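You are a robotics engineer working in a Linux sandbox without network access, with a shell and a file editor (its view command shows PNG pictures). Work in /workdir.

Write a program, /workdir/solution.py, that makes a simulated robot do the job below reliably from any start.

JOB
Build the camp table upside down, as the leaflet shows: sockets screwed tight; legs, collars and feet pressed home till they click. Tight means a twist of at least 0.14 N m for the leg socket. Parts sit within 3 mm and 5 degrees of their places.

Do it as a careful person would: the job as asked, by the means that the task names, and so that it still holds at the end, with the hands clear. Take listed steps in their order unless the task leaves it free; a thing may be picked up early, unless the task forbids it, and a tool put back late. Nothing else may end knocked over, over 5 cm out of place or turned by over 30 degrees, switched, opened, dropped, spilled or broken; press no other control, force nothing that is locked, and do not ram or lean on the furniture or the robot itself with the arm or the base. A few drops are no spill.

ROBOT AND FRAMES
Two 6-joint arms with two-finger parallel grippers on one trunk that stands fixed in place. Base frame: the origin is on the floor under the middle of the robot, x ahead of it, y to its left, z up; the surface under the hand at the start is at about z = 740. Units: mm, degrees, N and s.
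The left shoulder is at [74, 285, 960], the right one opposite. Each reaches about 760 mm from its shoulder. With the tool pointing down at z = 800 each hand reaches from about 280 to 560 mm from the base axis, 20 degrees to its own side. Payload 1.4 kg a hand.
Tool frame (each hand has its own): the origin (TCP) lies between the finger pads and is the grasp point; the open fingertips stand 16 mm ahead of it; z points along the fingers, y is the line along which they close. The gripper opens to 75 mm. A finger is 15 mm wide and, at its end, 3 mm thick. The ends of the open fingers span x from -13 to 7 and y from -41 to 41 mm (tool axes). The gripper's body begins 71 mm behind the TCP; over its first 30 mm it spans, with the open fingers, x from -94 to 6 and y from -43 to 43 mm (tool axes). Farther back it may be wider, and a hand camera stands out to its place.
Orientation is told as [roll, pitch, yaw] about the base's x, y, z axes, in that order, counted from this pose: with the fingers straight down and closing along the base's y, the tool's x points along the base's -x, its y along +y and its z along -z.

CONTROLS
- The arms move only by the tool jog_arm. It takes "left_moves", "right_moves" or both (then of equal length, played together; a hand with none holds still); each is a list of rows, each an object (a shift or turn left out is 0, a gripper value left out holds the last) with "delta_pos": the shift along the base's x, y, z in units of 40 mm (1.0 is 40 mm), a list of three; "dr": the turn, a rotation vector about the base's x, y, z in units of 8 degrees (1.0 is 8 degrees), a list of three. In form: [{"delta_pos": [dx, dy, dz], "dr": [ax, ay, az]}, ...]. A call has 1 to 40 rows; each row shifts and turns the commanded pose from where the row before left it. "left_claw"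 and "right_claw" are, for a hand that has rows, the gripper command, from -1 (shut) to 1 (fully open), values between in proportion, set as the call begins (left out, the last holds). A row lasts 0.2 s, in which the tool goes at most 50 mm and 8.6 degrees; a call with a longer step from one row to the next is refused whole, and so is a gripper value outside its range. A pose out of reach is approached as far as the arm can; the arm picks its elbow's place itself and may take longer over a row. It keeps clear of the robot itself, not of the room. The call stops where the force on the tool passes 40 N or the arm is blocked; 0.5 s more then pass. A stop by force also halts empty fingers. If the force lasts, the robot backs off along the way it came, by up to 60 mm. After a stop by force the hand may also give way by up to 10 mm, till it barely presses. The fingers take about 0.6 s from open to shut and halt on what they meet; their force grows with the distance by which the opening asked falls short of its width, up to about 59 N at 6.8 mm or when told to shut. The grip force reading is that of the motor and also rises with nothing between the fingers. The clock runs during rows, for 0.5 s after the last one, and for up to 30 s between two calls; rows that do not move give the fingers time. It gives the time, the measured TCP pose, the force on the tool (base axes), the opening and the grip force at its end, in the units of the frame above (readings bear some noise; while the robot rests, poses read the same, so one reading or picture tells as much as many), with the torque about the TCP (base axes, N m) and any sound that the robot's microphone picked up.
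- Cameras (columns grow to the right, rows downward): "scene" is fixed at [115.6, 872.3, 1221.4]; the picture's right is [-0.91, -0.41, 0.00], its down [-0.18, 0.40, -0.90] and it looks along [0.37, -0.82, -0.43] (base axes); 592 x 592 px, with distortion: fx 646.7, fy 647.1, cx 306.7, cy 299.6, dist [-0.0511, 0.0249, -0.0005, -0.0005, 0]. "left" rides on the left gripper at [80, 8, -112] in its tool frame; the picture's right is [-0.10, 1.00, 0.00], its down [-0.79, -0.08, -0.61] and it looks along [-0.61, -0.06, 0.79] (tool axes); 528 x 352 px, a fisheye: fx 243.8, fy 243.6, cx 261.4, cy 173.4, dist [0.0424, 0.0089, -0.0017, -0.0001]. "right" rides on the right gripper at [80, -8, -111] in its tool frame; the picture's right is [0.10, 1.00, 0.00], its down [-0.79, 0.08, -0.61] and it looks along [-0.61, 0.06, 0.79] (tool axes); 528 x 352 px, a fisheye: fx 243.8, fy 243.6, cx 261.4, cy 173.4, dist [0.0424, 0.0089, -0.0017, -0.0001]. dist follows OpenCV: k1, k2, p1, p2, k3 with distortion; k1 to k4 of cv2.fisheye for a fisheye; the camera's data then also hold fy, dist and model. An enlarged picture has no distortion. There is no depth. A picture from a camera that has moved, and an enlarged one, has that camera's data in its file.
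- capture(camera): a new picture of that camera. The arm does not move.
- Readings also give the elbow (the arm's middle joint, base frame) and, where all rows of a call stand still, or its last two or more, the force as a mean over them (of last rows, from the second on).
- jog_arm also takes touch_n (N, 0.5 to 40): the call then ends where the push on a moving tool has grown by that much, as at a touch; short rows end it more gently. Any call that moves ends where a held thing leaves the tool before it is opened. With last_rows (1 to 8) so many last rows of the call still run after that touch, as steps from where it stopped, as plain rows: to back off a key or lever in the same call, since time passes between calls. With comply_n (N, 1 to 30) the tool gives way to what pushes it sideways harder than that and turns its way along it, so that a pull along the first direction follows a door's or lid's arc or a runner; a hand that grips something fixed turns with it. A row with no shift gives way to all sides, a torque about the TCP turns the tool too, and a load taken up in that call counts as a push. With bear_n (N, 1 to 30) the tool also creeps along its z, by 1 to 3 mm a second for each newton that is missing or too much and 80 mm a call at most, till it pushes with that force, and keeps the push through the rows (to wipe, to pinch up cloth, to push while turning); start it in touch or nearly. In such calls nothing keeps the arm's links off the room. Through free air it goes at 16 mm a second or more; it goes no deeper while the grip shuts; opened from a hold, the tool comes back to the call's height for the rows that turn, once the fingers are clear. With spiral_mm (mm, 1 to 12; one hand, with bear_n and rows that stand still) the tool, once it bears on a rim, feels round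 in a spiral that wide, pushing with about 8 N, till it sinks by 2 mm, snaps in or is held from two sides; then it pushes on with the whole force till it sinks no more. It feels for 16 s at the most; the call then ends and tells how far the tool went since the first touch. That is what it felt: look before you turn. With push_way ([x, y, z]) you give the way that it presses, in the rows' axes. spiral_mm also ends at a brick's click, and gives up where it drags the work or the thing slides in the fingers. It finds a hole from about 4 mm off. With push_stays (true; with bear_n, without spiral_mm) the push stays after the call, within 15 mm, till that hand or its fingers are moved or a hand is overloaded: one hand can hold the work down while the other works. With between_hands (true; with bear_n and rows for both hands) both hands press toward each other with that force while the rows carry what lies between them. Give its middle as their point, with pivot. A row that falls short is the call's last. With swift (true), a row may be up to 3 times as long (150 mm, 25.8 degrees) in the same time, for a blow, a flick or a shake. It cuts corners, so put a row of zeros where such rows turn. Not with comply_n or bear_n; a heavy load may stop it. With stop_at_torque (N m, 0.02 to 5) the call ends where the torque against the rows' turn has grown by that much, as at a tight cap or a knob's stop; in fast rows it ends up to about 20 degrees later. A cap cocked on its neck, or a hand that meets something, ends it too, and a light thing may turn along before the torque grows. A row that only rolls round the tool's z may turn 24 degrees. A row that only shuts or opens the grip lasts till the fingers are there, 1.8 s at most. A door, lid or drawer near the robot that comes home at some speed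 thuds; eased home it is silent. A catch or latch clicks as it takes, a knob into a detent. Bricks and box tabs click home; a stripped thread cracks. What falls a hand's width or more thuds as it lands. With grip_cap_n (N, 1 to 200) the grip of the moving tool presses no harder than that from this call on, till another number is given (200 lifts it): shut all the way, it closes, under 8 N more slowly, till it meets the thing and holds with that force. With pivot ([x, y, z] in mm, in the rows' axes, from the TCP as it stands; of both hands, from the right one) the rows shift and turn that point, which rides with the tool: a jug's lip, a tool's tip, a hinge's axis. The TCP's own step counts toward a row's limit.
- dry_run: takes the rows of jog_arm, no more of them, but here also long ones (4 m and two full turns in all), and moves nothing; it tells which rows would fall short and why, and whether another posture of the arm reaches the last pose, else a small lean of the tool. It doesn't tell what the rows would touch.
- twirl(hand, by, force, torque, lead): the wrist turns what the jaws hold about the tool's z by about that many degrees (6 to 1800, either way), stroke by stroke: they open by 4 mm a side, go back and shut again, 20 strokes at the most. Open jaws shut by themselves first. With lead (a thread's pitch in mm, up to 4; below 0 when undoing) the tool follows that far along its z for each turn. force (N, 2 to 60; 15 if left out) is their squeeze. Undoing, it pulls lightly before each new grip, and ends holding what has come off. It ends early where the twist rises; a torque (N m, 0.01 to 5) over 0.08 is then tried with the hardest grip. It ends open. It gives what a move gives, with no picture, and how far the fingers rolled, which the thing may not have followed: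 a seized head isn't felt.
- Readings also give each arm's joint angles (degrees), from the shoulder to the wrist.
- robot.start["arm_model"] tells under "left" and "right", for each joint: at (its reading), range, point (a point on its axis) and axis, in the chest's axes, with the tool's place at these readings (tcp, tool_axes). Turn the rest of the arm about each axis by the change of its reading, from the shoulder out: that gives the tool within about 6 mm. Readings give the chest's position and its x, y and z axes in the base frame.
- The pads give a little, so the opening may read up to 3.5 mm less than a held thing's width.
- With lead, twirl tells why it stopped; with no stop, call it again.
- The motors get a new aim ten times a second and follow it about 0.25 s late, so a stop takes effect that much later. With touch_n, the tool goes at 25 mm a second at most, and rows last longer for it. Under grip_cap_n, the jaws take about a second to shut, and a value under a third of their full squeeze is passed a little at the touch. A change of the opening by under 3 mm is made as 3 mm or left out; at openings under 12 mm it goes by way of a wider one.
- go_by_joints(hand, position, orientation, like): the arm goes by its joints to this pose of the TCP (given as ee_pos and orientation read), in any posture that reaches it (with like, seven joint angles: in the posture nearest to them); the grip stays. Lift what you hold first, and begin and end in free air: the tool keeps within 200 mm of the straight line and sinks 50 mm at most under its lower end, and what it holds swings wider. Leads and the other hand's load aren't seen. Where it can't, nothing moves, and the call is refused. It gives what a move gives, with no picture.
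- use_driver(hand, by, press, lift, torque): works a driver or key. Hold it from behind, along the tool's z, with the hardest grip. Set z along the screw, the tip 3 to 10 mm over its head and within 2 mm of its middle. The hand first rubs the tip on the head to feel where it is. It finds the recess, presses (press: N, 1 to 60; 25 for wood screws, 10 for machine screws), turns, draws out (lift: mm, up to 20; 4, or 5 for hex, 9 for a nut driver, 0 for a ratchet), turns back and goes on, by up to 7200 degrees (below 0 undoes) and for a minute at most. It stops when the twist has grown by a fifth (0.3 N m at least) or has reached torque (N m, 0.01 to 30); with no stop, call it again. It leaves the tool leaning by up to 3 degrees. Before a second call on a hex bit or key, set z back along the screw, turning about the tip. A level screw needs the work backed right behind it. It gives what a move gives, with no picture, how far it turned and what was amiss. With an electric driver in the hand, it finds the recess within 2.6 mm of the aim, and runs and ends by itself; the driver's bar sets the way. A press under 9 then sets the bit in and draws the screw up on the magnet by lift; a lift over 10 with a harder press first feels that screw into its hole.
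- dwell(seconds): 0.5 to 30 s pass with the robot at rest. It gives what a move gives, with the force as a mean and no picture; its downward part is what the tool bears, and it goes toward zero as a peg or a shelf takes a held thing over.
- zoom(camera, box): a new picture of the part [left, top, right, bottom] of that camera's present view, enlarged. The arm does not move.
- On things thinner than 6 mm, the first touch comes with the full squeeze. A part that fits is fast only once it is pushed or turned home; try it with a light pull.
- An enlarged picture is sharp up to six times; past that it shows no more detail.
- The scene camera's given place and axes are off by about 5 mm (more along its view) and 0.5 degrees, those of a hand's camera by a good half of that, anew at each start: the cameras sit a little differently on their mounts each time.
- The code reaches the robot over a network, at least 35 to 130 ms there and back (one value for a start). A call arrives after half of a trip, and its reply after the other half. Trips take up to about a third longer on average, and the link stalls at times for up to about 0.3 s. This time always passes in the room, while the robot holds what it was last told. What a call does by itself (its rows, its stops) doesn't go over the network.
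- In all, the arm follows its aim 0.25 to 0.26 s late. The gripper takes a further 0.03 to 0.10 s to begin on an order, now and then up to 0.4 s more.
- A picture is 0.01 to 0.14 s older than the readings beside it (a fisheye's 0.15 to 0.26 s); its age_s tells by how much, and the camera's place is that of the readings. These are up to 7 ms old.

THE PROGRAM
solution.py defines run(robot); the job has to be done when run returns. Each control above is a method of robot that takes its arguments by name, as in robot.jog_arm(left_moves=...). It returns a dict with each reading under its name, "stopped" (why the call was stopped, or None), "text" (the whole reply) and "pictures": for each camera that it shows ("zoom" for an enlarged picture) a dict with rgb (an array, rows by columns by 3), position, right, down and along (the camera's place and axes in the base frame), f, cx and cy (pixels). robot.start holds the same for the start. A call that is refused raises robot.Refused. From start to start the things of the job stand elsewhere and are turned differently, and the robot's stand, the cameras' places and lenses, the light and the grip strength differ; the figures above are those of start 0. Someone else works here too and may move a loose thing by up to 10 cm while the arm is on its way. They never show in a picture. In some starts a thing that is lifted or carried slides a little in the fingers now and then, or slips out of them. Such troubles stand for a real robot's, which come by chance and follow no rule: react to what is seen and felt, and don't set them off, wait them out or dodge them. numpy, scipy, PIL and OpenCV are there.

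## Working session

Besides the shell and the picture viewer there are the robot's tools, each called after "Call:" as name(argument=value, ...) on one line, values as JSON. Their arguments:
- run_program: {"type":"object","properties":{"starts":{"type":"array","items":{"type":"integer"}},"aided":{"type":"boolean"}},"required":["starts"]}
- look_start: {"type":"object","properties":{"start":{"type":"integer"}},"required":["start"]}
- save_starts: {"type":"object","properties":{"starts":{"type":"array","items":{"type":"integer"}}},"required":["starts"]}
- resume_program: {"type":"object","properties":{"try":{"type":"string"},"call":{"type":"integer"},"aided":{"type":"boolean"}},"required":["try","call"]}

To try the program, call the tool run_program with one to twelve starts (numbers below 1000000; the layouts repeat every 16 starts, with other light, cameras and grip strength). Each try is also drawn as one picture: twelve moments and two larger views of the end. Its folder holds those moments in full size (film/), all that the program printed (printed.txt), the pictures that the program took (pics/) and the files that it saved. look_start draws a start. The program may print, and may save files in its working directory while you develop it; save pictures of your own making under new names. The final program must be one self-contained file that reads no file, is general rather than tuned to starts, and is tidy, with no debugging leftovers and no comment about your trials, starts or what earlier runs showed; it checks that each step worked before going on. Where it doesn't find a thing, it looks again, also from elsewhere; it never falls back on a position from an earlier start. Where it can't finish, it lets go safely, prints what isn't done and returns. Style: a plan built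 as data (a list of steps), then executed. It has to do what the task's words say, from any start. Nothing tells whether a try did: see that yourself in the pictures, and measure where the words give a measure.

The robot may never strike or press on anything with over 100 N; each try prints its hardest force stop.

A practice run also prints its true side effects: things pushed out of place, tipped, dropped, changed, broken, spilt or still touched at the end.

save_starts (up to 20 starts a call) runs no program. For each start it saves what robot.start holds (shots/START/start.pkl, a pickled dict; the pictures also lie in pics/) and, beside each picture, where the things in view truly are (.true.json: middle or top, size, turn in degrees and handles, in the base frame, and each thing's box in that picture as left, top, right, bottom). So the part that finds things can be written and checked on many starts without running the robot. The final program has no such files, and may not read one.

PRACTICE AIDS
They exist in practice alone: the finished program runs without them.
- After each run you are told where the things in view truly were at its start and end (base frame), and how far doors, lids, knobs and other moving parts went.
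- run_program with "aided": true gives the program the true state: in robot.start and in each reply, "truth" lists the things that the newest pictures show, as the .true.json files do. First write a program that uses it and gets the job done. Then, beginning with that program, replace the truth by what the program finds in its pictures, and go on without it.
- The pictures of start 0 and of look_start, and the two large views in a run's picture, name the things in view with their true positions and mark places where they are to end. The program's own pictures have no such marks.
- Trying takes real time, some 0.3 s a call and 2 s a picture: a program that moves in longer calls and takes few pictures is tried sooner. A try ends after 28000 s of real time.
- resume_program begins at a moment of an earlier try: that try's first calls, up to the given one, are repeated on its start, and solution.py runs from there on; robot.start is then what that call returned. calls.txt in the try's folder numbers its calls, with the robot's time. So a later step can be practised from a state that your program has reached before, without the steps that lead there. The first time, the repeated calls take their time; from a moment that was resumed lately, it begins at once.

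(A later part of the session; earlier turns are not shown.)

```bash
cd /workdir; cat src/c_vision.py
```

```text
# ---------------------------------------------------------------- pictures and edges


def camera_pose(picture):
    u, _, v = np.linalg.svd(np.c_[picture["right"], picture["down"], picture["along"]])
    return pose(u @ v, picture["position"])


class View:
    """A picture, where it was taken from (slack is that place's covariance), and the pixels to ignore."""

    def __init__(self, picture, frame):
        self.lens = {key: value for key, value in picture.items() if key != "rgb"}
        self.frame, self.slack = frame, 1e-4 * np.eye(3)
        self.rgb = picture["rgb"]
        self.image = cv2.GaussianBlur(self.rgb.astype(np.float32), (0, 0), 0.7)
        self.hidden = np.zeros(self.rgb.shape[:2], np.uint8)
        if self.lens.get("model") == "fisheye":
            rows, columns = np.indices(self.hidden.shape)
            self.hidden[np.hypot(columns - self.lens["cx"], rows - self.lens["cy"]) > self.rgb.shape[1] / 2] = 1

    def project(self, points):
        return lens_pixels(self.lens, (np.asarray(points, float) - self.frame[:3, 3]) @ self.frame[:3, :3])

    def distance(self, point):
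        return norm(np.asarray(point) - self.frame[:3, 3])

    def on_level(self, pixels, height):
        """Where the rays through these pixels meet a level plane."""
        rays = lens_rays(self.lens, pixels) @ self.frame[:3, :3].T
        return self.frame[:3, 3] + rays * ((height - self.frame[2, 3]) / np.minimum(rays[..., 2:], -1e-3))

    def sample(self, image, pixels, outside=0):
        grid = np.clip(pixels, -9999, 9999).astype(np.float32)
        return cv2.remap(image, grid[..., 0], grid[..., 1], cv2.INTER_LINEAR,
                         borderMode=cv2.BORDER_CONSTANT, borderValue=outside)

    def sees(self, points):
        return self.sample(self.hidden, self.project(points).reshape(1, -1, 2), 1)[0] == 0

    def hide(self, vertices, margin=0.0):
        """Masks a convex body, grown by a margin in mm."""
        local = (vertices - self.frame[:3, 3]) @ self.frame[:3, :3]
        if self.lens.get("model") == "fisheye":
            a, b = np.triu_indices(len(local[::1 + len(local) // 12]), 1)
            few = local[::1 + len(local) // 12]
            local = np.vstack([local, (few[a] + few[b]) / 2])
        local = local[local[:, 2] > 0.2 * norm(local)]
        if len(local) > 2:
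            pixels = np.clip(lens_pixels(self.lens, local), -5000, 5000)
            hull = cv2.convexHull(np.round(pixels).astype(np.int32))
            cv2.fillConvexPoly(self.hidden, hull, 1)
            grow = int(2 * margin * self.lens["f"] / norm(local).max())
            cv2.polylines(self.hidden, [hull], True, 1, max(1, grow))

    def without(self, pieces, frame, margin):
        """A copy in which a shape is masked."""
        view = copy.copy(self)
        view.hidden = self.hidden.copy()
        for _, vertices in pieces:
            view.hide(carry(frame, vertices), margin)
        return view


def fisheye_gain(k, t):
    return 1 + t**2 * (k[0] + t**2 * (k[1] + t**2 * (k[2] + t**2 * k[3])))


def radial_gain(k, r2):
    return 1 + r2 * (k[0] + r2 * (k[1] + r2 * k[4]))


def lens_pixels(lens, local):
    flat, depth = local[..., :2], local[..., 2:]
    if lens.get("model") == "fisheye":
        t = np.arctan2(norm(flat)[..., None], depth)
        flat = unit(flat) * t * fisheye_gain(lens["dist"], np.minimum(t, 1.6))
    else:
        flat = flat / np.maximum(depth, 1e-3)
        if lens.get("model"):
            flat = flat * radial_gain(lens["dist"], np.minimum(norm(flat)[..., None] ** 2, 1.5))
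    return flat * [lens["f"], lens.get("fy", lens["f"])] + [lens["cx"], lens["cy"]]


def lens_rays(lens, pixels):
    seen = (np.asarray(pixels, float) - [lens["cx"], lens["cy"]]) / [lens["f"], lens.get("fy", lens["f"])]
    flat = seen
    for _ in range(6 if lens.get("model") else 0):
        r = norm(flat)[..., None]
        flat = seen / (fisheye_gain(lens["dist"], r) if lens["model"] == "fisheye" else radial_gain(lens["dist"], r**2))
    r = norm(flat)[..., None]
    if lens.get("model") == "fisheye":
        return np.concatenate([unit(flat) * np.sin(r), np.cos(r)], -1)
    return unit(np.concatenate([flat, np.ones_like(r)], -1))


TINTS = {"green": np.array([-1, 2, -1]) / 0.14, "mat": np.array([-1, 0, 1]) / 0.14,
         "blue": np.array([-1, 0, 1]) / 0.18, "orange": np.array([1, -1, 0]) / 0.14}


def tint(colour, material):
    """About 1 or more where a colour is that of the material rather than grey."""
    return (colour @ TINTS[material]) / (colour.sum(-1) + 25)


def greyness(colour):
    """From 0 to 1: how free a colour is of the tints of wood, collars and the top."""
    return np.clip(3 - 2 * np.maximum(np.abs(tint(colour, "blue")), tint(colour, "green")), 0, 1)


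def contrast(material, inside, outside):
    """From 0 to 1: how much a step in colour looks like the rim of this material."""
    steps = np.log((outside + 8) / (inside + 8))
    hue = sum(np.abs(tint(outside, name) - tint(inside, name)) for name in ("green", "blue"))
    if material == "dark":
        value = np.minimum(np.maximum(steps.mean(-1), -0.35 * steps.mean(-1)) / 0.25, 1) * greyness(inside)
    elif material in ("rubber", "cap"):
        darker = steps.mean(-1)
        value = (np.maximum(darker, darker * (-1 if material == "cap" else -0.3)) / 0.15 + 2 * hue).clip(0, 1) * greyness(inside)
    elif material == "steel":
        value = np.minimum(norm(steps) / 0.4, 0.7) + np.minimum(hue, 0.5)
    else:
        value = tint(inside, material) - tint(outside, material)
    return np.clip(1.25 * value - 0.25, 0, 1)


@dataclass
class Outline:
    """Points of a model's outline with their outward normals in the picture."""
    points: np.ndarray
    normals: np.ndarray
    materials: np.ndarray

    def only(self, keep):
        return Outline(self.points[keep], self.normals[keep], self.materials[keep])

    def slopes(self, view, centre):
        """Pixels moved along each normal for a twist of the points about a centre."""
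        here = view.project(self.points)
        by_shift = np.stack([np.sum((view.project(self.points + 0.1 * axis) - here) * self.normals, -1)
                             for axis in np.eye(3)], -1) / 0.1
        return np.c_[np.radians(np.cross(self.points - centre, by_shift)), by_shift]


def silhouette(view, pieces, frame, spacing=5.0):
    """The visible outline of a shape made of convex pieces, and the whole rim of a cap that faces the camera."""
    cover = np.zeros_like(view.hidden)
    points, normals, materials = [], [], []
    for material, vertices in pieces:
        corners = carry(frame, vertices)
        pixels = np.clip(view.project(corners), -3000, 3000)
        loop = cv2.convexHull(pixels.astype(np.float32), returnPoints=False)[:, 0]
        cv2.fillConvexPoly(cover, np.round(pixels[loop] * 16).astype(np.int32), 1, shift=4)
        ahead = np.roll(loop, -1)
        run = pixels[ahead] - pixels[loop]
        ends = np.cumsum(norm(run))
        marks = np.arange(min(spacing, ends[-1]) / 2, ends[-1], spacing)
        k = np.searchsorted(ends, marks)
        back = ((ends[k] - marks) / np.maximum(norm(run[k]), 1e-9))[:, None]
        points.append(corners[ahead[k]] * (1 - back) + corners[loop[k]] * back)
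        normals.append(unit(np.c_[run[k, 1], -run[k, 0]]))
        materials += [material] * len(k)
    line = Outline(np.vstack(points), np.vstack(normals), np.array(materials))
    if not len(line.points):
        return line
    beyond = view.project(line.points) + 1.8 * line.normals
    facing = (line.materials == "cap") & (unit(view.frame[:3, 3] - line.points) @ frame[:3, 2] > 0.3)
    return line.only(((view.sample(cover, beyond[None], 1)[0] == 0) | facing) & view.sees(line.points))


def straight_edges(view, frame, runs, spacing):
    """The visible outline of straight edges given as (start, end, outward, material)."""
    points, alongs, outwards, materials = [], [], [], []
    for start, end, outward, material in runs:
        count = int(math.dist(start, end) / spacing) + 1
        points.append(carry(frame, np.linspace(start, end, count)))
        alongs.append(np.tile(frame[:3, :3] @ unit(np.subtract(end, start)), (count, 1)))
        outwards.append(np.tile(frame[:3, :3] @ outward, (count, 1)))
        materials += [material] * count
    points = np.vstack(points)
    here = view.project(points)
    along = unit(view.project(points + np.vstack(alongs)) - here)
    normals = np.c_[along[:, 1], -along[:, 0]]
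    normals *= np.sign(np.sum((view.project(points + np.vstack(outwards)) - here) * normals, -1))[:, None]
    apart = norm(np.diff(here, axis=0, prepend=here[:1] + 99))
    spaced = np.diff(np.floor(np.cumsum(np.minimum(apart, 4)) / 4), prepend=-1) > 0
    return Outline(points, normals, np.array(materials)).only(view.sees(points) & spaced)


def scan(view, line, reach):
    """Edges found along each normal within a reach in pixels: their offsets and strengths."""
    offsets = np.arange(-reach - 4, reach + 5, dtype=float)
    grid = view.project(line.points)[:, None] + line.normals[:, None] * offsets[:, None]
    along = line.normals[:, None, ::-1] * [1, -1]
    colour = sum(view.sample(view.image, grid + step * along) for step in (-1.6, 0, 1.6)) / 3
    blind = maximum_filter1d(view.sample(view.hidden, grid, 1), 7, axis=1)[:, 4:-4]
    slope = norm(gaussian_filter1d(colour, 0.7, axis=1, order=1))
    before, peak, after = slope[:, 3:-5], slope[:, 4:-4], slope[:, 5:-3]
    inside, outside = (colour[:, 1:-7] + colour[:, 2:-6]) / 2, (colour[:, 6:-2] + colour[:, 7:-1]) / 2
    strength = np.zeros(peak.shape)
    for material in set(line.materials):
        rows = line.materials == material
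        strength[rows] = contrast(material, inside[rows], outside[rows])
    strength *= (peak > before) & (peak >= after) & (blind == 0)
    strength *= np.clip(2.5 * peak / (maximum_filter1d(peak, 7, axis=1) + 1e-6) - 1, 0, 1)
    bend = np.minimum(before - 2 * peak + after, -1e-6)
    return offsets[4:-4] + np.clip(0.5 * (before - after) / bend, -0.5, 0.5), strength


def best_guess(slopes, strength, mean, covariance, rng):
    """Cross-entropy search for the change that puts most outline points on an edge."""
    reach = strength.shape[1] // 2
    rows = np.arange(len(slopes))
    weight = np.linalg.inv(covariance)
    centre, spread = mean, covariance
    for _ in range(5):
        blur = max(1.0, 0.25 * math.sqrt(np.mean(np.sum(slopes @ spread * slopes, -1))))
        table = gaussian_filter1d(maximum_filter1d(strength, 1 + 2 * int(blur), axis=1), blur / 2, axis=1)
        guesses = centre + rng.standard_normal((300, len(mean))) @ np.linalg.cholesky(spread).T
        guesses[0] = centre
        columns = np.clip(np.rint(guesses @ slopes.T).astype(int) + reach, 0, 2 * reach)
        merit = 60 * table[rows, columns].mean(-1) - 0.5 * np.sum((guesses - mean) @ weight * (guesses - mean), -1)
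        elite = guesses[np.argsort(-merit)[:15]]
        centre, spread = elite[:5].mean(0), 0.7 * np.cov(elite.T) + 0.2 * spread
    return elite[0]


def align(outlines, covariance, noise, rounds=3, seed=0):
    """Fits a model's parameters to the edges in some pictures.

    outlines(x) lists (view, outline, slopes) for parameters x, whose prior is zero with this
    covariance. Returns x, its covariance, and how well each outline point is matched.
    """
    rng = np.random.default_rng(seed)
    weight = np.linalg.inv(covariance)
    x, final, matched = np.zeros(len(covariance)), covariance, np.zeros(0)
    for turn in range(rounds):
        seen = [entry for entry in outlines(x) if len(entry[2])]
        if not seen:
            return x, covariance, np.zeros(0)
        slopes = np.vstack([entry[2] for entry in seen])
        doubt = covariance * 0.06**turn
        spread = math.sqrt(np.percentile(np.sum(slopes @ doubt * slopes, -1), 80))
        scans = [scan(view, line, int(np.clip(3 * spread, 5, 70))) for view, line, _ in seen]
        offsets, strength = (np.vstack(part) for part in zip(*scans))
        step = best_guess(slopes, strength, np.zeros(len(x)), doubt, rng) if spread > 1.5 else np.zeros(len(x))
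        rows = np.arange(len(slopes))
        for tolerance in (3.0, 2.0, 1.5, 1.0, 1.0):
            closeness = strength * np.exp(-0.5 * ((offsets - (slopes @ step)[:, None]) / tolerance) ** 2)
            k = closeness.argmax(1)
            matched = closeness[rows, k]
            pull = slopes.T * matched / noise**2
            final = np.linalg.inv(pull @ slopes + weight)
            step = final @ (pull @ offsets[rows, k] - weight @ x)
        x = x + step
    return x, final, strength[rows, k] * (np.abs(offsets[rows, k] - slopes @ step) < 2)


@dataclass
class Fit:
    frame: np.ndarray
    covariance: np.ndarray
    matched: np.ndarray

    @property
    def quality(self):
        return float(self.matched.sum() / max(len(self.matched), 12))


def doubt(turns, shifts, axes=np.eye(3)):
    """The covariance of a twist, from standard deviations about and along the given axes."""
    both = np.kron(np.eye(2), axes)
    return both @ np.diag(np.r_[np.broadcast_to(turns, 3), np.broadcast_to(shifts, 3)] ** 2.0) @ both.T


def fit_shape(views, pieces, frame, covariance, pivot=(0, 0, 0), rounds=3):
    """Refines the pose of a shape from its silhouettes; the twist is about its pivot point."""
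    start, back = frame @ shift(*pivot), shift(*np.negative(pivot))

    def outlines(x):
        entries = []
        for k, view in enumerate(views):
            slack = slice(6 + 3 * k, 9 + 3 * k)
            centred = moved(nudged(start, x[:6]), x[slack])
            line = silhouette(view, pieces, centred @ back)
            slopes = np.zeros((len(line.points), len(x)))
            slopes[:, :6] = line.slopes(view, centred[:3, 3])
            slopes[:, slack] = slopes[:, 3:6]
            entries.append((view, line, slopes))
        return entries

    x, final, matched = align(outlines, block_diag(covariance, *[view.slack for view in views]), 1.5, rounds)
    return Fit(nudged(start, x[:6]) @ back, final[:6, :6], matched)


def best_fit(views, pieces, guesses, covariance):
    """The first good fit from a run of guesses, or else the best."""
    fits = []
    for frame in guesses:
        fits.append(fit_shape(views, pieces, frame, covariance, rounds=4))
        if fits[-1].quality > 0.72:
            break
    return max(fits, key=lambda fit: fit.quality)


def anchored(view, support, frame):
    """The view, shifted until a shape that it shows is exactly at its pose; None if that isn't seen well."""
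    fit = fit_shape([view], support.pieces, frame, doubt(0.02, [2.5, 2.5, 1.5]), support.mouth)
    if fit.quality < 0.4:
        return None
    view = copy.copy(view)
    view.frame = moved(view.frame, carry(frame, support.mouth) - carry(fit.frame, support.mouth))
    view.slack = fit.covariance[3:, 3:] + np.diag([0.15, 0.15, 0.9]) ** 2
    return view


def rim_maps(view, material, shrink):
    """For twelve outward directions, how much each pixel of a shrunken picture looks like a rim."""
    small = cv2.resize(view.image, None, fx=1 / shrink, fy=1 / shrink, interpolation=cv2.INTER_AREA)
    blind = cv2.dilate(cv2.resize(view.hidden, small.shape[1::-1], interpolation=cv2.INTER_NEAREST), np.ones((3, 3)))
    grid = np.moveaxis(np.indices(blind.shape, np.float32)[::-1], 0, -1)
    maps = []
    for direction in RING[::4].astype(np.float32):
        inside, outside, left, right = (cv2.remap(small, grid + step, None, cv2.INTER_LINEAR, borderMode=cv2.BORDER_REPLICATE)
                                        for step in (-direction, direction, direction[::-1] * np.float32([1, -1]),
                                                     direction[::-1] * np.float32([-1, 1])))
        across, along = norm(outside - inside), norm(right - left)
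        strength = contrast(material, inside, outside) * np.clip(2 - 2.2 * along / (across + 1e-3), 0, 1)
        spread = cv2.GaussianBlur(cv2.dilate(strength.astype(np.float32), np.ones((3, 3))), (0, 0), 1.0)
        maps.append(np.where(blind, 0.3, spread))
    return np.array(maps, np.float32)


def search(view, guesses, reach):
    """Slides each guess (kind, pose) up to a reach in mm across the picture; lists (score, kind, pose), best first."""
    centre = carry(guesses[0][1], SHAPES[guesses[0][0]].middle)
    scale = norm(view.project(centre + view.frame[:3, 0]) - view.project(centre))
    shrink = max(1.0, scale / 1.5)
    far = int(reach * scale / shrink) + 1
    maps = functools.cache(lambda material: np.pad(rim_maps(view, material, shrink), [(0, 0)] + [(far, far)] * 2,
                                                   constant_values=0.2))
    found = []
    for kind, frame in guesses:
        line = silhouette(view, SHAPES[kind].pieces, frame, 2.5 * shrink)
        pixels = np.clip((view.project(line.points) + 0.5) / shrink, 0, np.array(view.hidden.shape[::-1]) / shrink - 2)
        directions = np.rint(np.arctan2(line.normals[:, 1], line.normals[:, 0]) * 6 / math.pi).astype(int)
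        scores = np.zeros((2 * far + 1, 2 * far + 1), np.float32)
        for material, direction, (u, v) in zip(line.materials, directions, pixels.astype(int)):
            scores += maps(material)[direction, v:v + 2 * far + 1, u:u + 2 * far + 1]
        step = (np.array(np.unravel_index(scores.argmax(), scores.shape))[::-1] - far) * shrink
        middle = carry(frame, SHAPES[kind].middle)
        there = view.on_level(view.project(middle) + step, middle[2])
        found.append((scores.max() / max(len(pixels), 20), kind, moved(frame, there - middle)))
    return sorted(found, key=lambda entry: -entry[0])
```

```bash
cd /workdir; cat src/i_skills.py
```

```text
# ---------------------------------------------------------------- the work

THREAD = 1080.0
LIGHT_GRIP, FIRM_GRIP = 9.0, 30.0
HANDY_RANGE = (335.0, 560.0)
ATTEMPTS = 6


@dataclass(frozen=True)
class Step:
    kind: str
    slot: int
    action: str


class Builder:
    def __init__(self, robot):
        pictures = robot.start["pictures"]
        seats = {hand: inverse(read_pose(robot.start, hand)) @ camera_pose(pictures[hand]) for hand in HANDS}
        self.link, self.belief = Link(robot), Belief(seats)
        self.arms = {hand: Arm(self.link, hand, self.belief) for hand in HANDS}
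        self.world = World(self.belief, self.arms)
        self.last_seen, self.clicks_counted = None, 0

    # ---- getting about

    def other(self, arm):
        return self.arms["left" if arm.hand == "right" else "right"]

    def nearer_arm(self, point):
        return self.arms["left" if point[1] > 60 else "right"]

    def travel(self, arm, joints):
        if not self.attempt(self.park, self.other(arm)):
            self.park(arm)
            self.park(self.other(arm))
        self.drive(arm, joints)

    def drive(self, arm, joints):
        part = self.world.held(arm.hand)
        for margin in (18, 12, 7):
            path = find_path(self.world, arm.hand, joints, arm.width, part and (part.kind, part.local), margin)
            if path is not None:
                return arm.follow(path, 2 * margin)
        raise Setback(f"no clear path for the {arm.hand} arm")

    def park(self, arm, postures=PARKED):
        if norm(arm.joints - postures[arm.hand]) > 8:
            self.drive(arm, postures[arm.hand])

    def back_off(self, arm):
        arm.aim, arm.grasp = arm.reading, None
        arm.slide(self.world.standoff(arm.hand, arm.tool))

    # ---- looking

    def look(self, arm, view=None):
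        """Corrects the belief from a picture, a wide one unless given, allowing for the top having been pushed."""
        view, belief = view or arm.capture(), self.belief
        state, covariance = belief.state.copy(), belief.covariance.copy()
        self.world.mask(view)
        for pushed in (0, 5, 15, 15):
            belief.loosen("top", pushed * np.array([0.3, 1, 1]))
            if belief.observe(view, arm.hand, arm.joints):
                return view
            if pushed == 15 and (top := find_top([view], BOARD_HEIGHT)) is not None:
                belief.state[belief.slots["top"]] = top[:3]
        belief.state, belief.covariance = state, covariance
        return view

    def watch(self, arm):
        """Has the other hand see where this one has pushed the top; returns how far it was turned clockwise."""
        watcher, before = self.other(arm), self.belief.value("top")[0]
        self.belief.loosen("top", [1.5, 3, 3])
        self.look(watcher, watcher.zoom(carry(self.belief.top, block((*-TOP_HALF, 0), (*TOP_HALF, 0)))))
        return before - self.belief.value("top")[0]

    def lookouts(self, arm, targets, distance, count, eyes=(), skip=(), beside=None):
        """Takes a hand's camera to several views of some points and yields each wide picture."""
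        eyes = list(eyes)
        for _ in range(count):
            for joints in viewpoints(self.world, arm.hand, targets, distance, eyes, skip, beside)[:3]:
                try:
                    (self.drive if beside else self.travel)(arm, joints)
                except Setback:
                    continue
                view = self.look(arm)
                eyes.append(view.frame[:3, 3])
                yield view
                break

    def close_up(self, arm, points, skip):
        view = arm.zoom(points)
        self.world.mask(view, skip, view.distance(np.mean(points, 0)) + 5)
        return view

    def get_bearings(self):
        """Finds the top, and calibrates both arms and their cameras against it."""
        scene = self.link.call("capture", camera="scene")["pictures"]["scene"]
        views = [View(scene, camera_pose(scene))] + [arm.capture() for arm in self.arms.values()]
        for arm in self.arms.values():
            if find_top(views, BOARD_HEIGHT) is None:
                arm.follow([WATCHING[arm.hand]], 20)
                views.append(arm.capture())
        if (top := find_top(views, BOARD_HEIGHT)) is None:
            raise Setback("the table top can't be found")
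        self.belief.begin(top)
        for hand, arm in self.arms.items():
            middle = self.belief.top[:3, 3] + (0, -60 * SIDE[hand], 0)
            fits = [arm.find_fingers() for _ in self.lookouts(arm, [middle], 260, 4)]
            if not any(fit.quality > 0.45 for fit in fits):
                raise Setback(f"the {hand} fingers don't stand out in the pictures")
            self.belief.eyes[hand] = inverse(max(fits, key=lambda fit: fit.quality).frame) @ self.belief.seats[hand]
        if norm((self.belief.top - self.belief.board)[:3, 3]) > 12:
            raise Setback("the pictures of the board and the top don't agree")

    def missing(self, kinds):
        return [kind for kind in kinds if sum(part.kind == kind for part in self.world.parts) < STOCK[kind]]

    def inspect(self, arm, view, focus=None):
        """Notes the missing parts that a wide picture shows; returns what may be one as (quality, place, eye).

        A fair fit is enough at the focus, which has been seen before.
        """
        world, doubts = self.world, []
        for point, kinds in suspects(world, view):
            if not self.missing(kinds) or world.room(balls(point, 0)) < 5 or len(doubts) > 8:
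                continue
            close = view if SHAPES[kinds[0]].long else self.close_up(arm, point + block((-44, -44, -12), (44, 44, 20)), ())
            kind, fit = identify(world, close, point, kinds)
            middle, share = carry(fit.frame, SHAPES[kind].middle), shown(close, kind, fit.frame)
            seen_before = focus is not None and norm((middle - focus)[:2]) < 25
            overlaps = world.room(np.vstack([carry_balls(fit.frame, part_balls(kind)), balls(middle, 3)])) < -3
            if overlaps or not self.missing([kind]):
                continue
            if fit.quality > FAIR_FIT[kind] + 0.13 * (not seen_before) and share > (0.5 if seen_before else 0.85):
                world.parts.append(Part(kind))
                world.put(world.parts[-1], fit.frame)
            else:
                doubts.append((fit.quality, middle, view.frame[:3, 3]))
        return doubts

    def survey(self, kinds):
        """Looks over the table, then again at whatever was in doubt, until all parts of these kinds are known."""
        def look_at(target, eyes=(), focus=None):
            for arm in (self.nearer_arm(target), self.other(self.nearer_arm(target))):
                for view in self.lookouts(arm, [target], 220, 1, eyes) if self.missing(kinds) else ():
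                    return self.inspect(arm, view, focus)
            return []

        places, doubts = [carry(self.belief.board, (x, y, 0)) for x, y in SURVEY], []
        if self.last_seen is not None:
            near = np.r_[self.last_seen[:2], BOARD_HEIGHT]
            places, self.last_seen = sorted([near, *places], key=lambda place: norm(place - near)), None
        for first, last in ((0, 6), (6, None)):
            for place in places[first:last]:
                doubts += look_at(place)
            for quality, place, eye in sorted(doubts, key=lambda entry: -entry[0])[:6]:
                if quality > 0.45 and self.world.room(balls(place, 0)) > 5:
                    look_at(place, [eye], place)
            doubts = []

    def remeasure(self, arm, part):
        """Measures a part again from where the camera is; returns whether it was seen well."""
        world, shape = self.world, SHAPES[part.kind]
        around = carry(world.frame(part), shape.vertices[::12])
        around = np.vstack([around + step for step in block((-9, -9, -4), (9, 9, 4 if part.slot is None else 25))])
        view = self.close_up(arm, around, [part] + (part.slot is not None) * world.stack(part))
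        fit = refit(world, view, part)
        seen = fit.quality > FAIR_FIT[part.kind] - 0.12 and shown(view, part.kind, fit.frame) > 0.25
        if seen:
            world.put(part, fit.frame)
        return seen

    def confirm(self, arm, part):
        """Makes sure with a hand's camera, from several sides if need be, that a part is in its place; else forgets it."""
        world = self.world
        self.belief.loosen("top", [1, 2, 2])
        here = [self.look(arm)] * int(in_view(carry(inverse(arm.tool), [world.middle(part)]), arm.width)[0])
        views = self.lookouts(arm, [world.middle(part)], 220, 2, [view.frame[:3, 3] for view in here], world.stack(part))
        if not any(self.remeasure(arm, part) for _ in itertools.chain(here, views)):
            self.last_seen = world.middle(part) if self.last_seen is None else self.last_seen
            world.parts.remove(part)
            raise Setback(f"a {part.kind} isn't where it should be")

    def measure_hold(self, arm, part):
        """Measures how a part sits in the fingers, where it may have slid or swung."""
        shape, tool, before = SHAPES[part.kind], arm.tool, self.world.frame(part)
        view = self.close_up(arm, carry(before, shape.vertices[::12]), [part])
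        covariance = doubt([0.3, 3, 0.3], [0.7, 0.3, 0.7], tool[:3, :3]) + doubt(0, [0, 0, 2.5])
        fit = fit_shape([view], shape.pieces, before, covariance, inverse(part.local)[:3, 3])
        self.world.put(part, fit.frame, arm.hand)

    def gauge(self, arm, part, supports):
        """Measures a held part against what it goes on, with the other hand's camera as a second eye.

        Returns the covariance of its place across the opening.
        """
        world, shape, shots = self.world, SHAPES[part.kind], []

        def shoot(viewer):
            for support in supports:
                if in_view(carry(inverse(viewer.tool), [world.mouth(support)]), viewer.width)[0]:
                    around = world.mouth(support) + block((-20, -20, -20), (20, 20, 45))
                    shots.append((self.close_up(viewer, around, [part, *world.stack(support)]), support))

        mouths = np.array([world.mouth(support) for support in supports])
        eyes = [carry(arm.tool, EYE[:3, 3])] if in_view(carry(inverse(arm.tool), mouths), arm.width).any() else []
        fit = Fit(world.frame(part), doubt(1.5, 2.5), np.zeros(0))
        for k, wide in enumerate(self.lookouts(self.other(arm), mouths, 230, 4, eyes, [part, *supports], arm)):
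            for viewer in [self.other(arm)] + [arm] * (k == 0):
                shoot(viewer)
            views = []
            for view, support in shots:
                found = anchored(view.without(shape.pieces, world.frame(part), 3), SHAPES[support.kind], world.frame(support))
                if found:
                    found.hidden = view.hidden
                    views.append(found)
            guesses = [arm.tool @ spin(EY, swing) @ part.local for swing in ((0, -4, 4, -8, 8) if shape.long else (0,))]
            fit = best_fit(views, shape.pieces, guesses, doubt(1.5, 2.5))
            spread = np.linalg.eigvalsh(fit.covariance[3:5, 3:5])[-1] + np.radians(shape.rod) ** 2 * fit.covariance[2, 2]
            repeated = k > 0 and any(angle(eye - mouths.mean(0), wide.frame[:3, 3] - mouths.mean(0)) < 10 for eye in eyes)
            if fit.quality > 0.5 and (spread < (0.55 + 0.15 * k) ** 2 or repeated):
                break
            eyes.append(wide.frame[:3, 3])
        if fit.quality < 0.45:
            return 3.0 * np.eye(2)
        world.put(part, fit.frame, arm.hand)
        return fit.covariance[3:5, 3:5]

    # ---- handling

    def grasp(self, part, move):
        """Comes up to a part, measures it again if it is loose, and closes the fingers on it."""
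        arm, grasp, world = self.arms[move.hand], move.grasp, self.world
        arm.grip(grasp.opening)
        standoff = inverse(world.frame(part)) @ world.standoff(arm.hand, world.frame(part) @ move.pick)
        for doubted in (False, True):
            self.travel(arm, self.belief.joints_for(arm.hand, world.frame(part) @ standoff))
            self.look(arm)
            if part.slot is not None or self.remeasure(arm, part) or doubted:
                break
            self.confirm(arm, part)
        tool = world.frame(part) @ move.pick
        joints = self.belief.joints_for(arm.hand, tool)[None]
        if world.gaps(world.obstacles(arm.hand, [part]), arm.hand, joints, grasp.opening) < 0 or joint_room(joints) < 1:
            raise Outdated(f"the {part.kind} needs another grip where it lies now")
        arm.grasp = grasp
        arm.slide(world.frame(part) @ standoff @ shift(z=14), 2.5)
        arm.slide(tool, 1.5)
        error = (inverse(arm.tool) @ tool)[:3, 3]
        part.refuge = (part.base, part.local, part.slot)
        part.base, part.local = arm.hand, shift(*error * (1, 0, 1)) @ inverse(grasp.frame)
        arm.pinch(SHAPES[part.kind].squeeze)
        return arm

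    def hold_of(self, arm, part):
        return [replace(arm.grasp, frame=inverse(part.local))]

    def place(self, arm, part, stance):
        """Carries a held part to a stance and lowers it there; returns the tool's pose at which it is all down."""
        world, base = self.world, self.world.ground(stance.frame)
        cost, tool = Stance(world, part, stance.frame, supports=stance.supports, force=stance.force,
                            choices=self.hold_of(arm, part)).best(arm.hand)
        if np.isinf(cost):
            raise Setback(f"the {part.kind} can't be put there as it is held")
        local = inverse(world.base(base)) @ tool @ part.local

        def above(height):
            return moved(world.base(base) @ local, height * UP) @ inverse(part.local)

        self.travel(arm, self.belief.joints_for(arm.hand, above(stance.rise)))
        part.refuge = (base, local, stance.supports[0].slot if stance.supports else None)
        self.look(arm)
        self.measure_hold(arm, part)
        if not stance.supports:
            arm.slide(above(5), 2.0)
            arm.lower(above(0), -1)
            return above(0)
        mouth, stop = stance.rise - HOVER, THREAD / 300 if part.kind == "socket" else -1
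        arm.slide(above(stance.rise), 2.5)
        for _ in range(3):
            covariance = self.gauge(arm, part, stance.supports)
            arm.slide(above(mouth + 3.5), 1.3)
            mouths = np.array([world.mouth(support) for support in stance.supports])
            if arm.seek(above(mouth), mouths, min(6, 0.45 * (mouth - stop)), covariance):
                part.slot = stance.supports[0].slot
                if arm.lower(above(0), stop) < mouth - min(25, (mouth - stop) / 2):
                    return above(0)
            arm.ease()
            arm.slide(above(stance.rise + 10 * bool(SHAPES[part.kind].rod)), 2.5)
            part.slot = None
            self.belief.loosen("top", [0.7, 2, 2])
        raise Setback(f"the {part.kind} didn't go on")

    def release(self, arm, part, frame):
        """Lets go of a part, which comes to rest at this pose, and backs off."""
        arm.ease()
        arm.grip(arm.grasp.opening)
        self.world.put(part, frame)
        self.back_off(arm)

    def carry_out(self, part, move):
        """Picks a part up and lowers it onto the move's target; returns the arm and the tool's pose there."""
        arm = self.grasp(part, move)
        arm.slide(moved(arm.tool, LIFT * UP))
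        return arm, self.place(arm, part, move.target)

    def shift_aside(self, part, move):
        arm, seat = self.carry_out(part, move)
        self.release(arm, part, seat @ part.local)

    def make_room(self, parts):
        """Gets one of some parts that can't be taken out into the open, or else moves what is in its way."""
        for way, part in itertools.product((rough_move, clearing_move), parts):
            if found := way(self.world, part):
                return self.shift_aside(*found)
        raise Setback(f"no {parts[0].kind} can be reached")

    def fetch_early(self, plan):
        """Moves the small parts that the frame would shut in to where they stay within reach."""
        for _ in range(4):
            if parts := hemmed_in(self.world, plan):
                if not self.attempt(self.make_room, parts):
                    self.recover()

    def goals(self, part, step):
        frame = self.belief.top @ home(step.kind, step.slot)
        supports = [self.world.fitted(*support) for support in supports_of(step.kind, step.slot)]
        return [Stance(self.world, part, moved(frame, short * UP), supports=supports, force=16 * (step.action == "press"),
                       extra=short / 25) for short in ((0, 20, 40) if step.action == "thread" else (0,))]

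    def deliver(self, step):
        """Starts a part on its seat, regripping and making room as needed; ends holding it there."""
        world, target = self.world, (self.belief.top @ home(step.kind, step.slot))[:3, 3]
        order = {part: norm(world.middle(part) - target) + 200 * world.whim * CHANCE.random() for part in world.parts}
        for _ in range(10):
            if not world.loose(step.kind):
                self.survey([step.kind])
            parts = sorted(world.loose(step.kind), key=lambda part: order.get(part, 0))
            if not parts:
                raise Setback(f"no {step.kind} can be found")
            routes = ((part, route(world, part, self.goals(part, step))) for part in parts)
            part, moves = next(((part, moves) for part, moves in routes if moves), (None, []))
            with contextlib.suppress(Outdated):
                if len(moves) == 1:
                    return part, *self.carry_out(part, moves[0])
                if moves:
                    order[part] = -1
                    self.shift_aside(part, moves[0])
                else:
                    self.make_room(parts)
        raise Setback(f"no grip takes the {step.kind} to its place")

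    def left_on(self, step):
        """The part that an earlier attempt has left on its seat, if any."""
        part = self.world.fitted(step.kind, step.slot)
        if part:
            self.confirm(self.nearer_arm(self.world.middle(part)), part)
        return part

    # ---- fastening

    def bring_in_reach(self, arm, part):
        """Drags the top by the socket on a corner that is hard to reach, where that undoes the turn that tightening gives it."""
        corner = self.world.frame(part)[:3, 3]
        way = np.clip(np.clip(corner[0], *HANDY_RANGE) - corner[0], -55, 55) * EX
        if norm(way) > 15 and np.cross(corner - self.belief.top[:3, 3], way)[2] > 0:
            self.belief.drag_top(corner, arm.drag(way))
            self.look(arm)

    def screw(self, step):
        """Spins a socket down with fingers that slip once it is seated, then tightens it till the top turns along."""
        world, part, seat = self.world, self.left_on(step), home(step.kind, step.slot)
        if part is None:
            part, arm, _ = self.deliver(step)
            self.bring_in_reach(arm, part)
            self.release(arm, part, self.belief.top @ seat @ shift(z=THREAD / 300))
            self.confirm(self.other(arm), part)
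        part.local = seat @ shift(z=max(0.0, THREAD - part.turned) / 300)
        origin = world.frame(part)[:3, 3]
        hand, grasp, spins = longest_stroke(world, part, pose(at=origin))
        arm = self.arms[hand]

        def tools(turns):
            return pose(at=world.frame(part)[:3, 3]) @ spin(UP, spins[0] - turns) @ grasp.frame

        arm.grip(grasp.opening)
        self.travel(arm, self.belief.joints_for(hand, world.standoff(hand, tools(0))))
        self.park(self.other(arm), WATCHING)
        self.look(arm)
        arm.grasp, squeeze, most = grasp, LIGHT_GRIP, part.turned + 2 * THREAD
        while not part.done:
            if part.turned > most:
                raise Setback("the socket doesn't get tight")
            arm.slide(tools(0), 2.0)
            arm.pinch(squeeze)
            run = np.linspace(0, spins[0] - spins[-1], 2 + int((spins[0] - spins[-1]) / 7.5))
            homeward = np.clip(0.6 * (origin - world.frame(part)[:3, 3]), -4, 4) * (1, 1, 0)
            turned = arm.twist(moved(tools(run), np.outer(run / run[-1], homeward)))
            arm.grip(grasp.opening)
            part.turned += turned
            part.local = seat @ shift(z=max(0.0, THREAD - part.turned) / 300)
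            self.watch(arm)
            arm.play(arm.reading_for(tools(run[run < turned + 4][::-1])))
            if part.turned > THREAD + 60:
                arm.slide(tools(0), 2.0)
                arm.pinch()
                for turn in range(8, 37, 4):
                    arm.play([arm.pushing(tools(turn), 1.5)])
                    part.done = self.watch(arm) > 1.5
                    if part.done:
                        break
                arm.play([arm.reading_for(tools(turn))], rest=0)
                arm.grip(grasp.opening)
                squeeze = min(squeeze + 2, 2 * LIGHT_GRIP)
        self.back_off(arm)

    def press(self, step):
        """Presses a part home, harder and harder till it clicks."""
        part = self.left_on(step)
        if part is None:
            part, arm, seat = self.deliver(step)
        else:
            arm = self.grasp(part, firmest_move(self.world, part))
            seat = arm.tool
        if SHAPES[part.kind].squeeze < FIRM_GRIP:
            arm.pinch(FIRM_GRIP)
        part.done = self.link.clicks > self.clicks_counted or arm.press(seat, TRAVEL[part.kind])
        self.release(arm, part, self.belief.top @ home(step.kind, step.slot))
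        if not part.done:
            raise Setback(f"the {part.kind} didn't click")

    def thread(self, step):
        """Slides a brace down two legs."""
        world, part, seat = self.world, self.left_on(step), home(step.kind, step.slot)

        def stuck():
            ends = carry(inverse(seat) @ part.local, np.outer([-1, 1], EX) * SHAPES[part.kind].rod)
            return ends[:, 2].max() > 6

        if part is None or stuck():
            if part is None:
                part, arm, _ = self.deliver(step)
            else:
                arm = self.grasp(part, firmest_move(world, part))
                tool = self.belief.top @ seat @ inverse(part.local)
                if arm.lower(tool, -1) > 6:
                    arm.slide(moved(tool, (TRAVEL[part.kind] + LIFT) * UP), 4.0)
                    part.slot = None
                    self.place(arm, part, self.goals(part, step)[0])
            self.release(arm, part, self.belief.top @ seat)
            self.confirm(self.other(arm), part)
            if stuck():
                raise Setback(f"the {part.kind} is stuck on the legs")
        part.local, part.done = seat, True

    # ---- the whole job

    def put_away(self, arm, part):
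        """Sets a held part down in the handiest place, if need be just as it is held."""
        world, hold, frame = self.world, self.hold_of(arm, part), self.world.frame(part)
        options = list(stages(world, part, world.middle(part), hold))
        options += [Stance(world, part, world.rest(part.kind, moved(frame, spot - world.middle(part))), extra=3, choices=hold)
                    for spot in free_spots(world, part, [world.middle(part)] * 3)]
        stance = min(options, key=lambda stance: stance.best(arm.hand)[0] + world.whim * CHANCE.random())
        self.release(arm, part, self.place(arm, part, stance) @ part.local)

    def free_hand(self, arm):
        """Has a hand let go of what it holds, or see where that has got to if it has slipped out."""
        part = self.world.held(arm.hand)
        arm.ease()
        if part and not arm.holding:
            self.last_seen = self.world.middle(part)
            part.base, part.local, part.slot = part.refuge
            self.release(arm, part, self.world.frame(part))
            self.confirm(arm, part)
        elif part and part.slot is None:
            self.attempt(arm.slide, moved(arm.tool, 25 * UP))
            self.put_away(arm, part)
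        elif part:
            self.release(arm, part, self.world.frame(part))
        elif arm.grasp:
            arm.grip(arm.grasp.opening)
            self.back_off(arm)

    def recover(self):
        """Frees both hands after a setback, and looks for what has gone missing."""
        for arm in list(self.arms.values()) * 4:
            if arm.grasp:
                self.attempt(self.free_hand, arm)
        self.belief.loosen("top", [1.5, 3, 3])
        if self.last_seen is not None:
            self.attempt(self.survey, STOCK)

    def attempt(self, action, *arguments):
        try:
            action(*arguments)
        except Setback as setback:
            print(f"Setback: {setback}.")
            return False
        return True

    def perform(self, step):
        self.clicks_counted = self.link.clicks
        getattr(self, step.action)(step)

    def build(self, plan):
        """Works through the plan, kind by kind; a step that fails is put off and tried another way."""
        for _, steps in itertools.groupby(plan, lambda step: step.kind):
            waiting = [(step, 0) for step in steps]
            while waiting:
                step, failures = waiting.pop(0)
                if failures == ATTEMPTS:
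                    return
                self.world.whim = 0.4 * failures
                if not self.attempt(self.perform, step):
                    waiting.append((step, failures + 1))
                    self.recover()

    def finish(self, plan):
        """Takes the hands out of the way and tells what isn't done."""
        for arm in self.arms.values():
            if not self.world.held(arm.hand):
                self.attempt(self.park, arm)
        undone = [step for step in plan if not getattr(self.world.fitted(step.kind, step.slot), "done", False)]
        print("Not done: " + ", ".join(f"{step.kind} at corner {step.slot}" for step in undone) if undone else "The table is built.")


PLAN = ([Step("socket", slot, "screw") for slot in (1, 0, 2, 3)]
        + [Step("leg", slot, "press") for slot in (1, 0, 3, 2)]
        + [Step("long brace", slot, "thread") for slot in (0, 2)]
        + [Step("short brace", slot, "thread") for slot in (0, 1)]
        + [Step("collar", slot, "press") for slot in (1, 0, 3, 2)]
        + [Step("foot", slot, "press") for slot in (1, 0, 3, 2)])


def run(robot):
    builder = Builder(robot)
    if any(builder.attempt(builder.get_bearings) for _ in range(3)):
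        builder.attempt(builder.survey, STOCK)
        builder.fetch_early(PLAN)
        builder.build(PLAN)
    builder.finish(PLAN)
```

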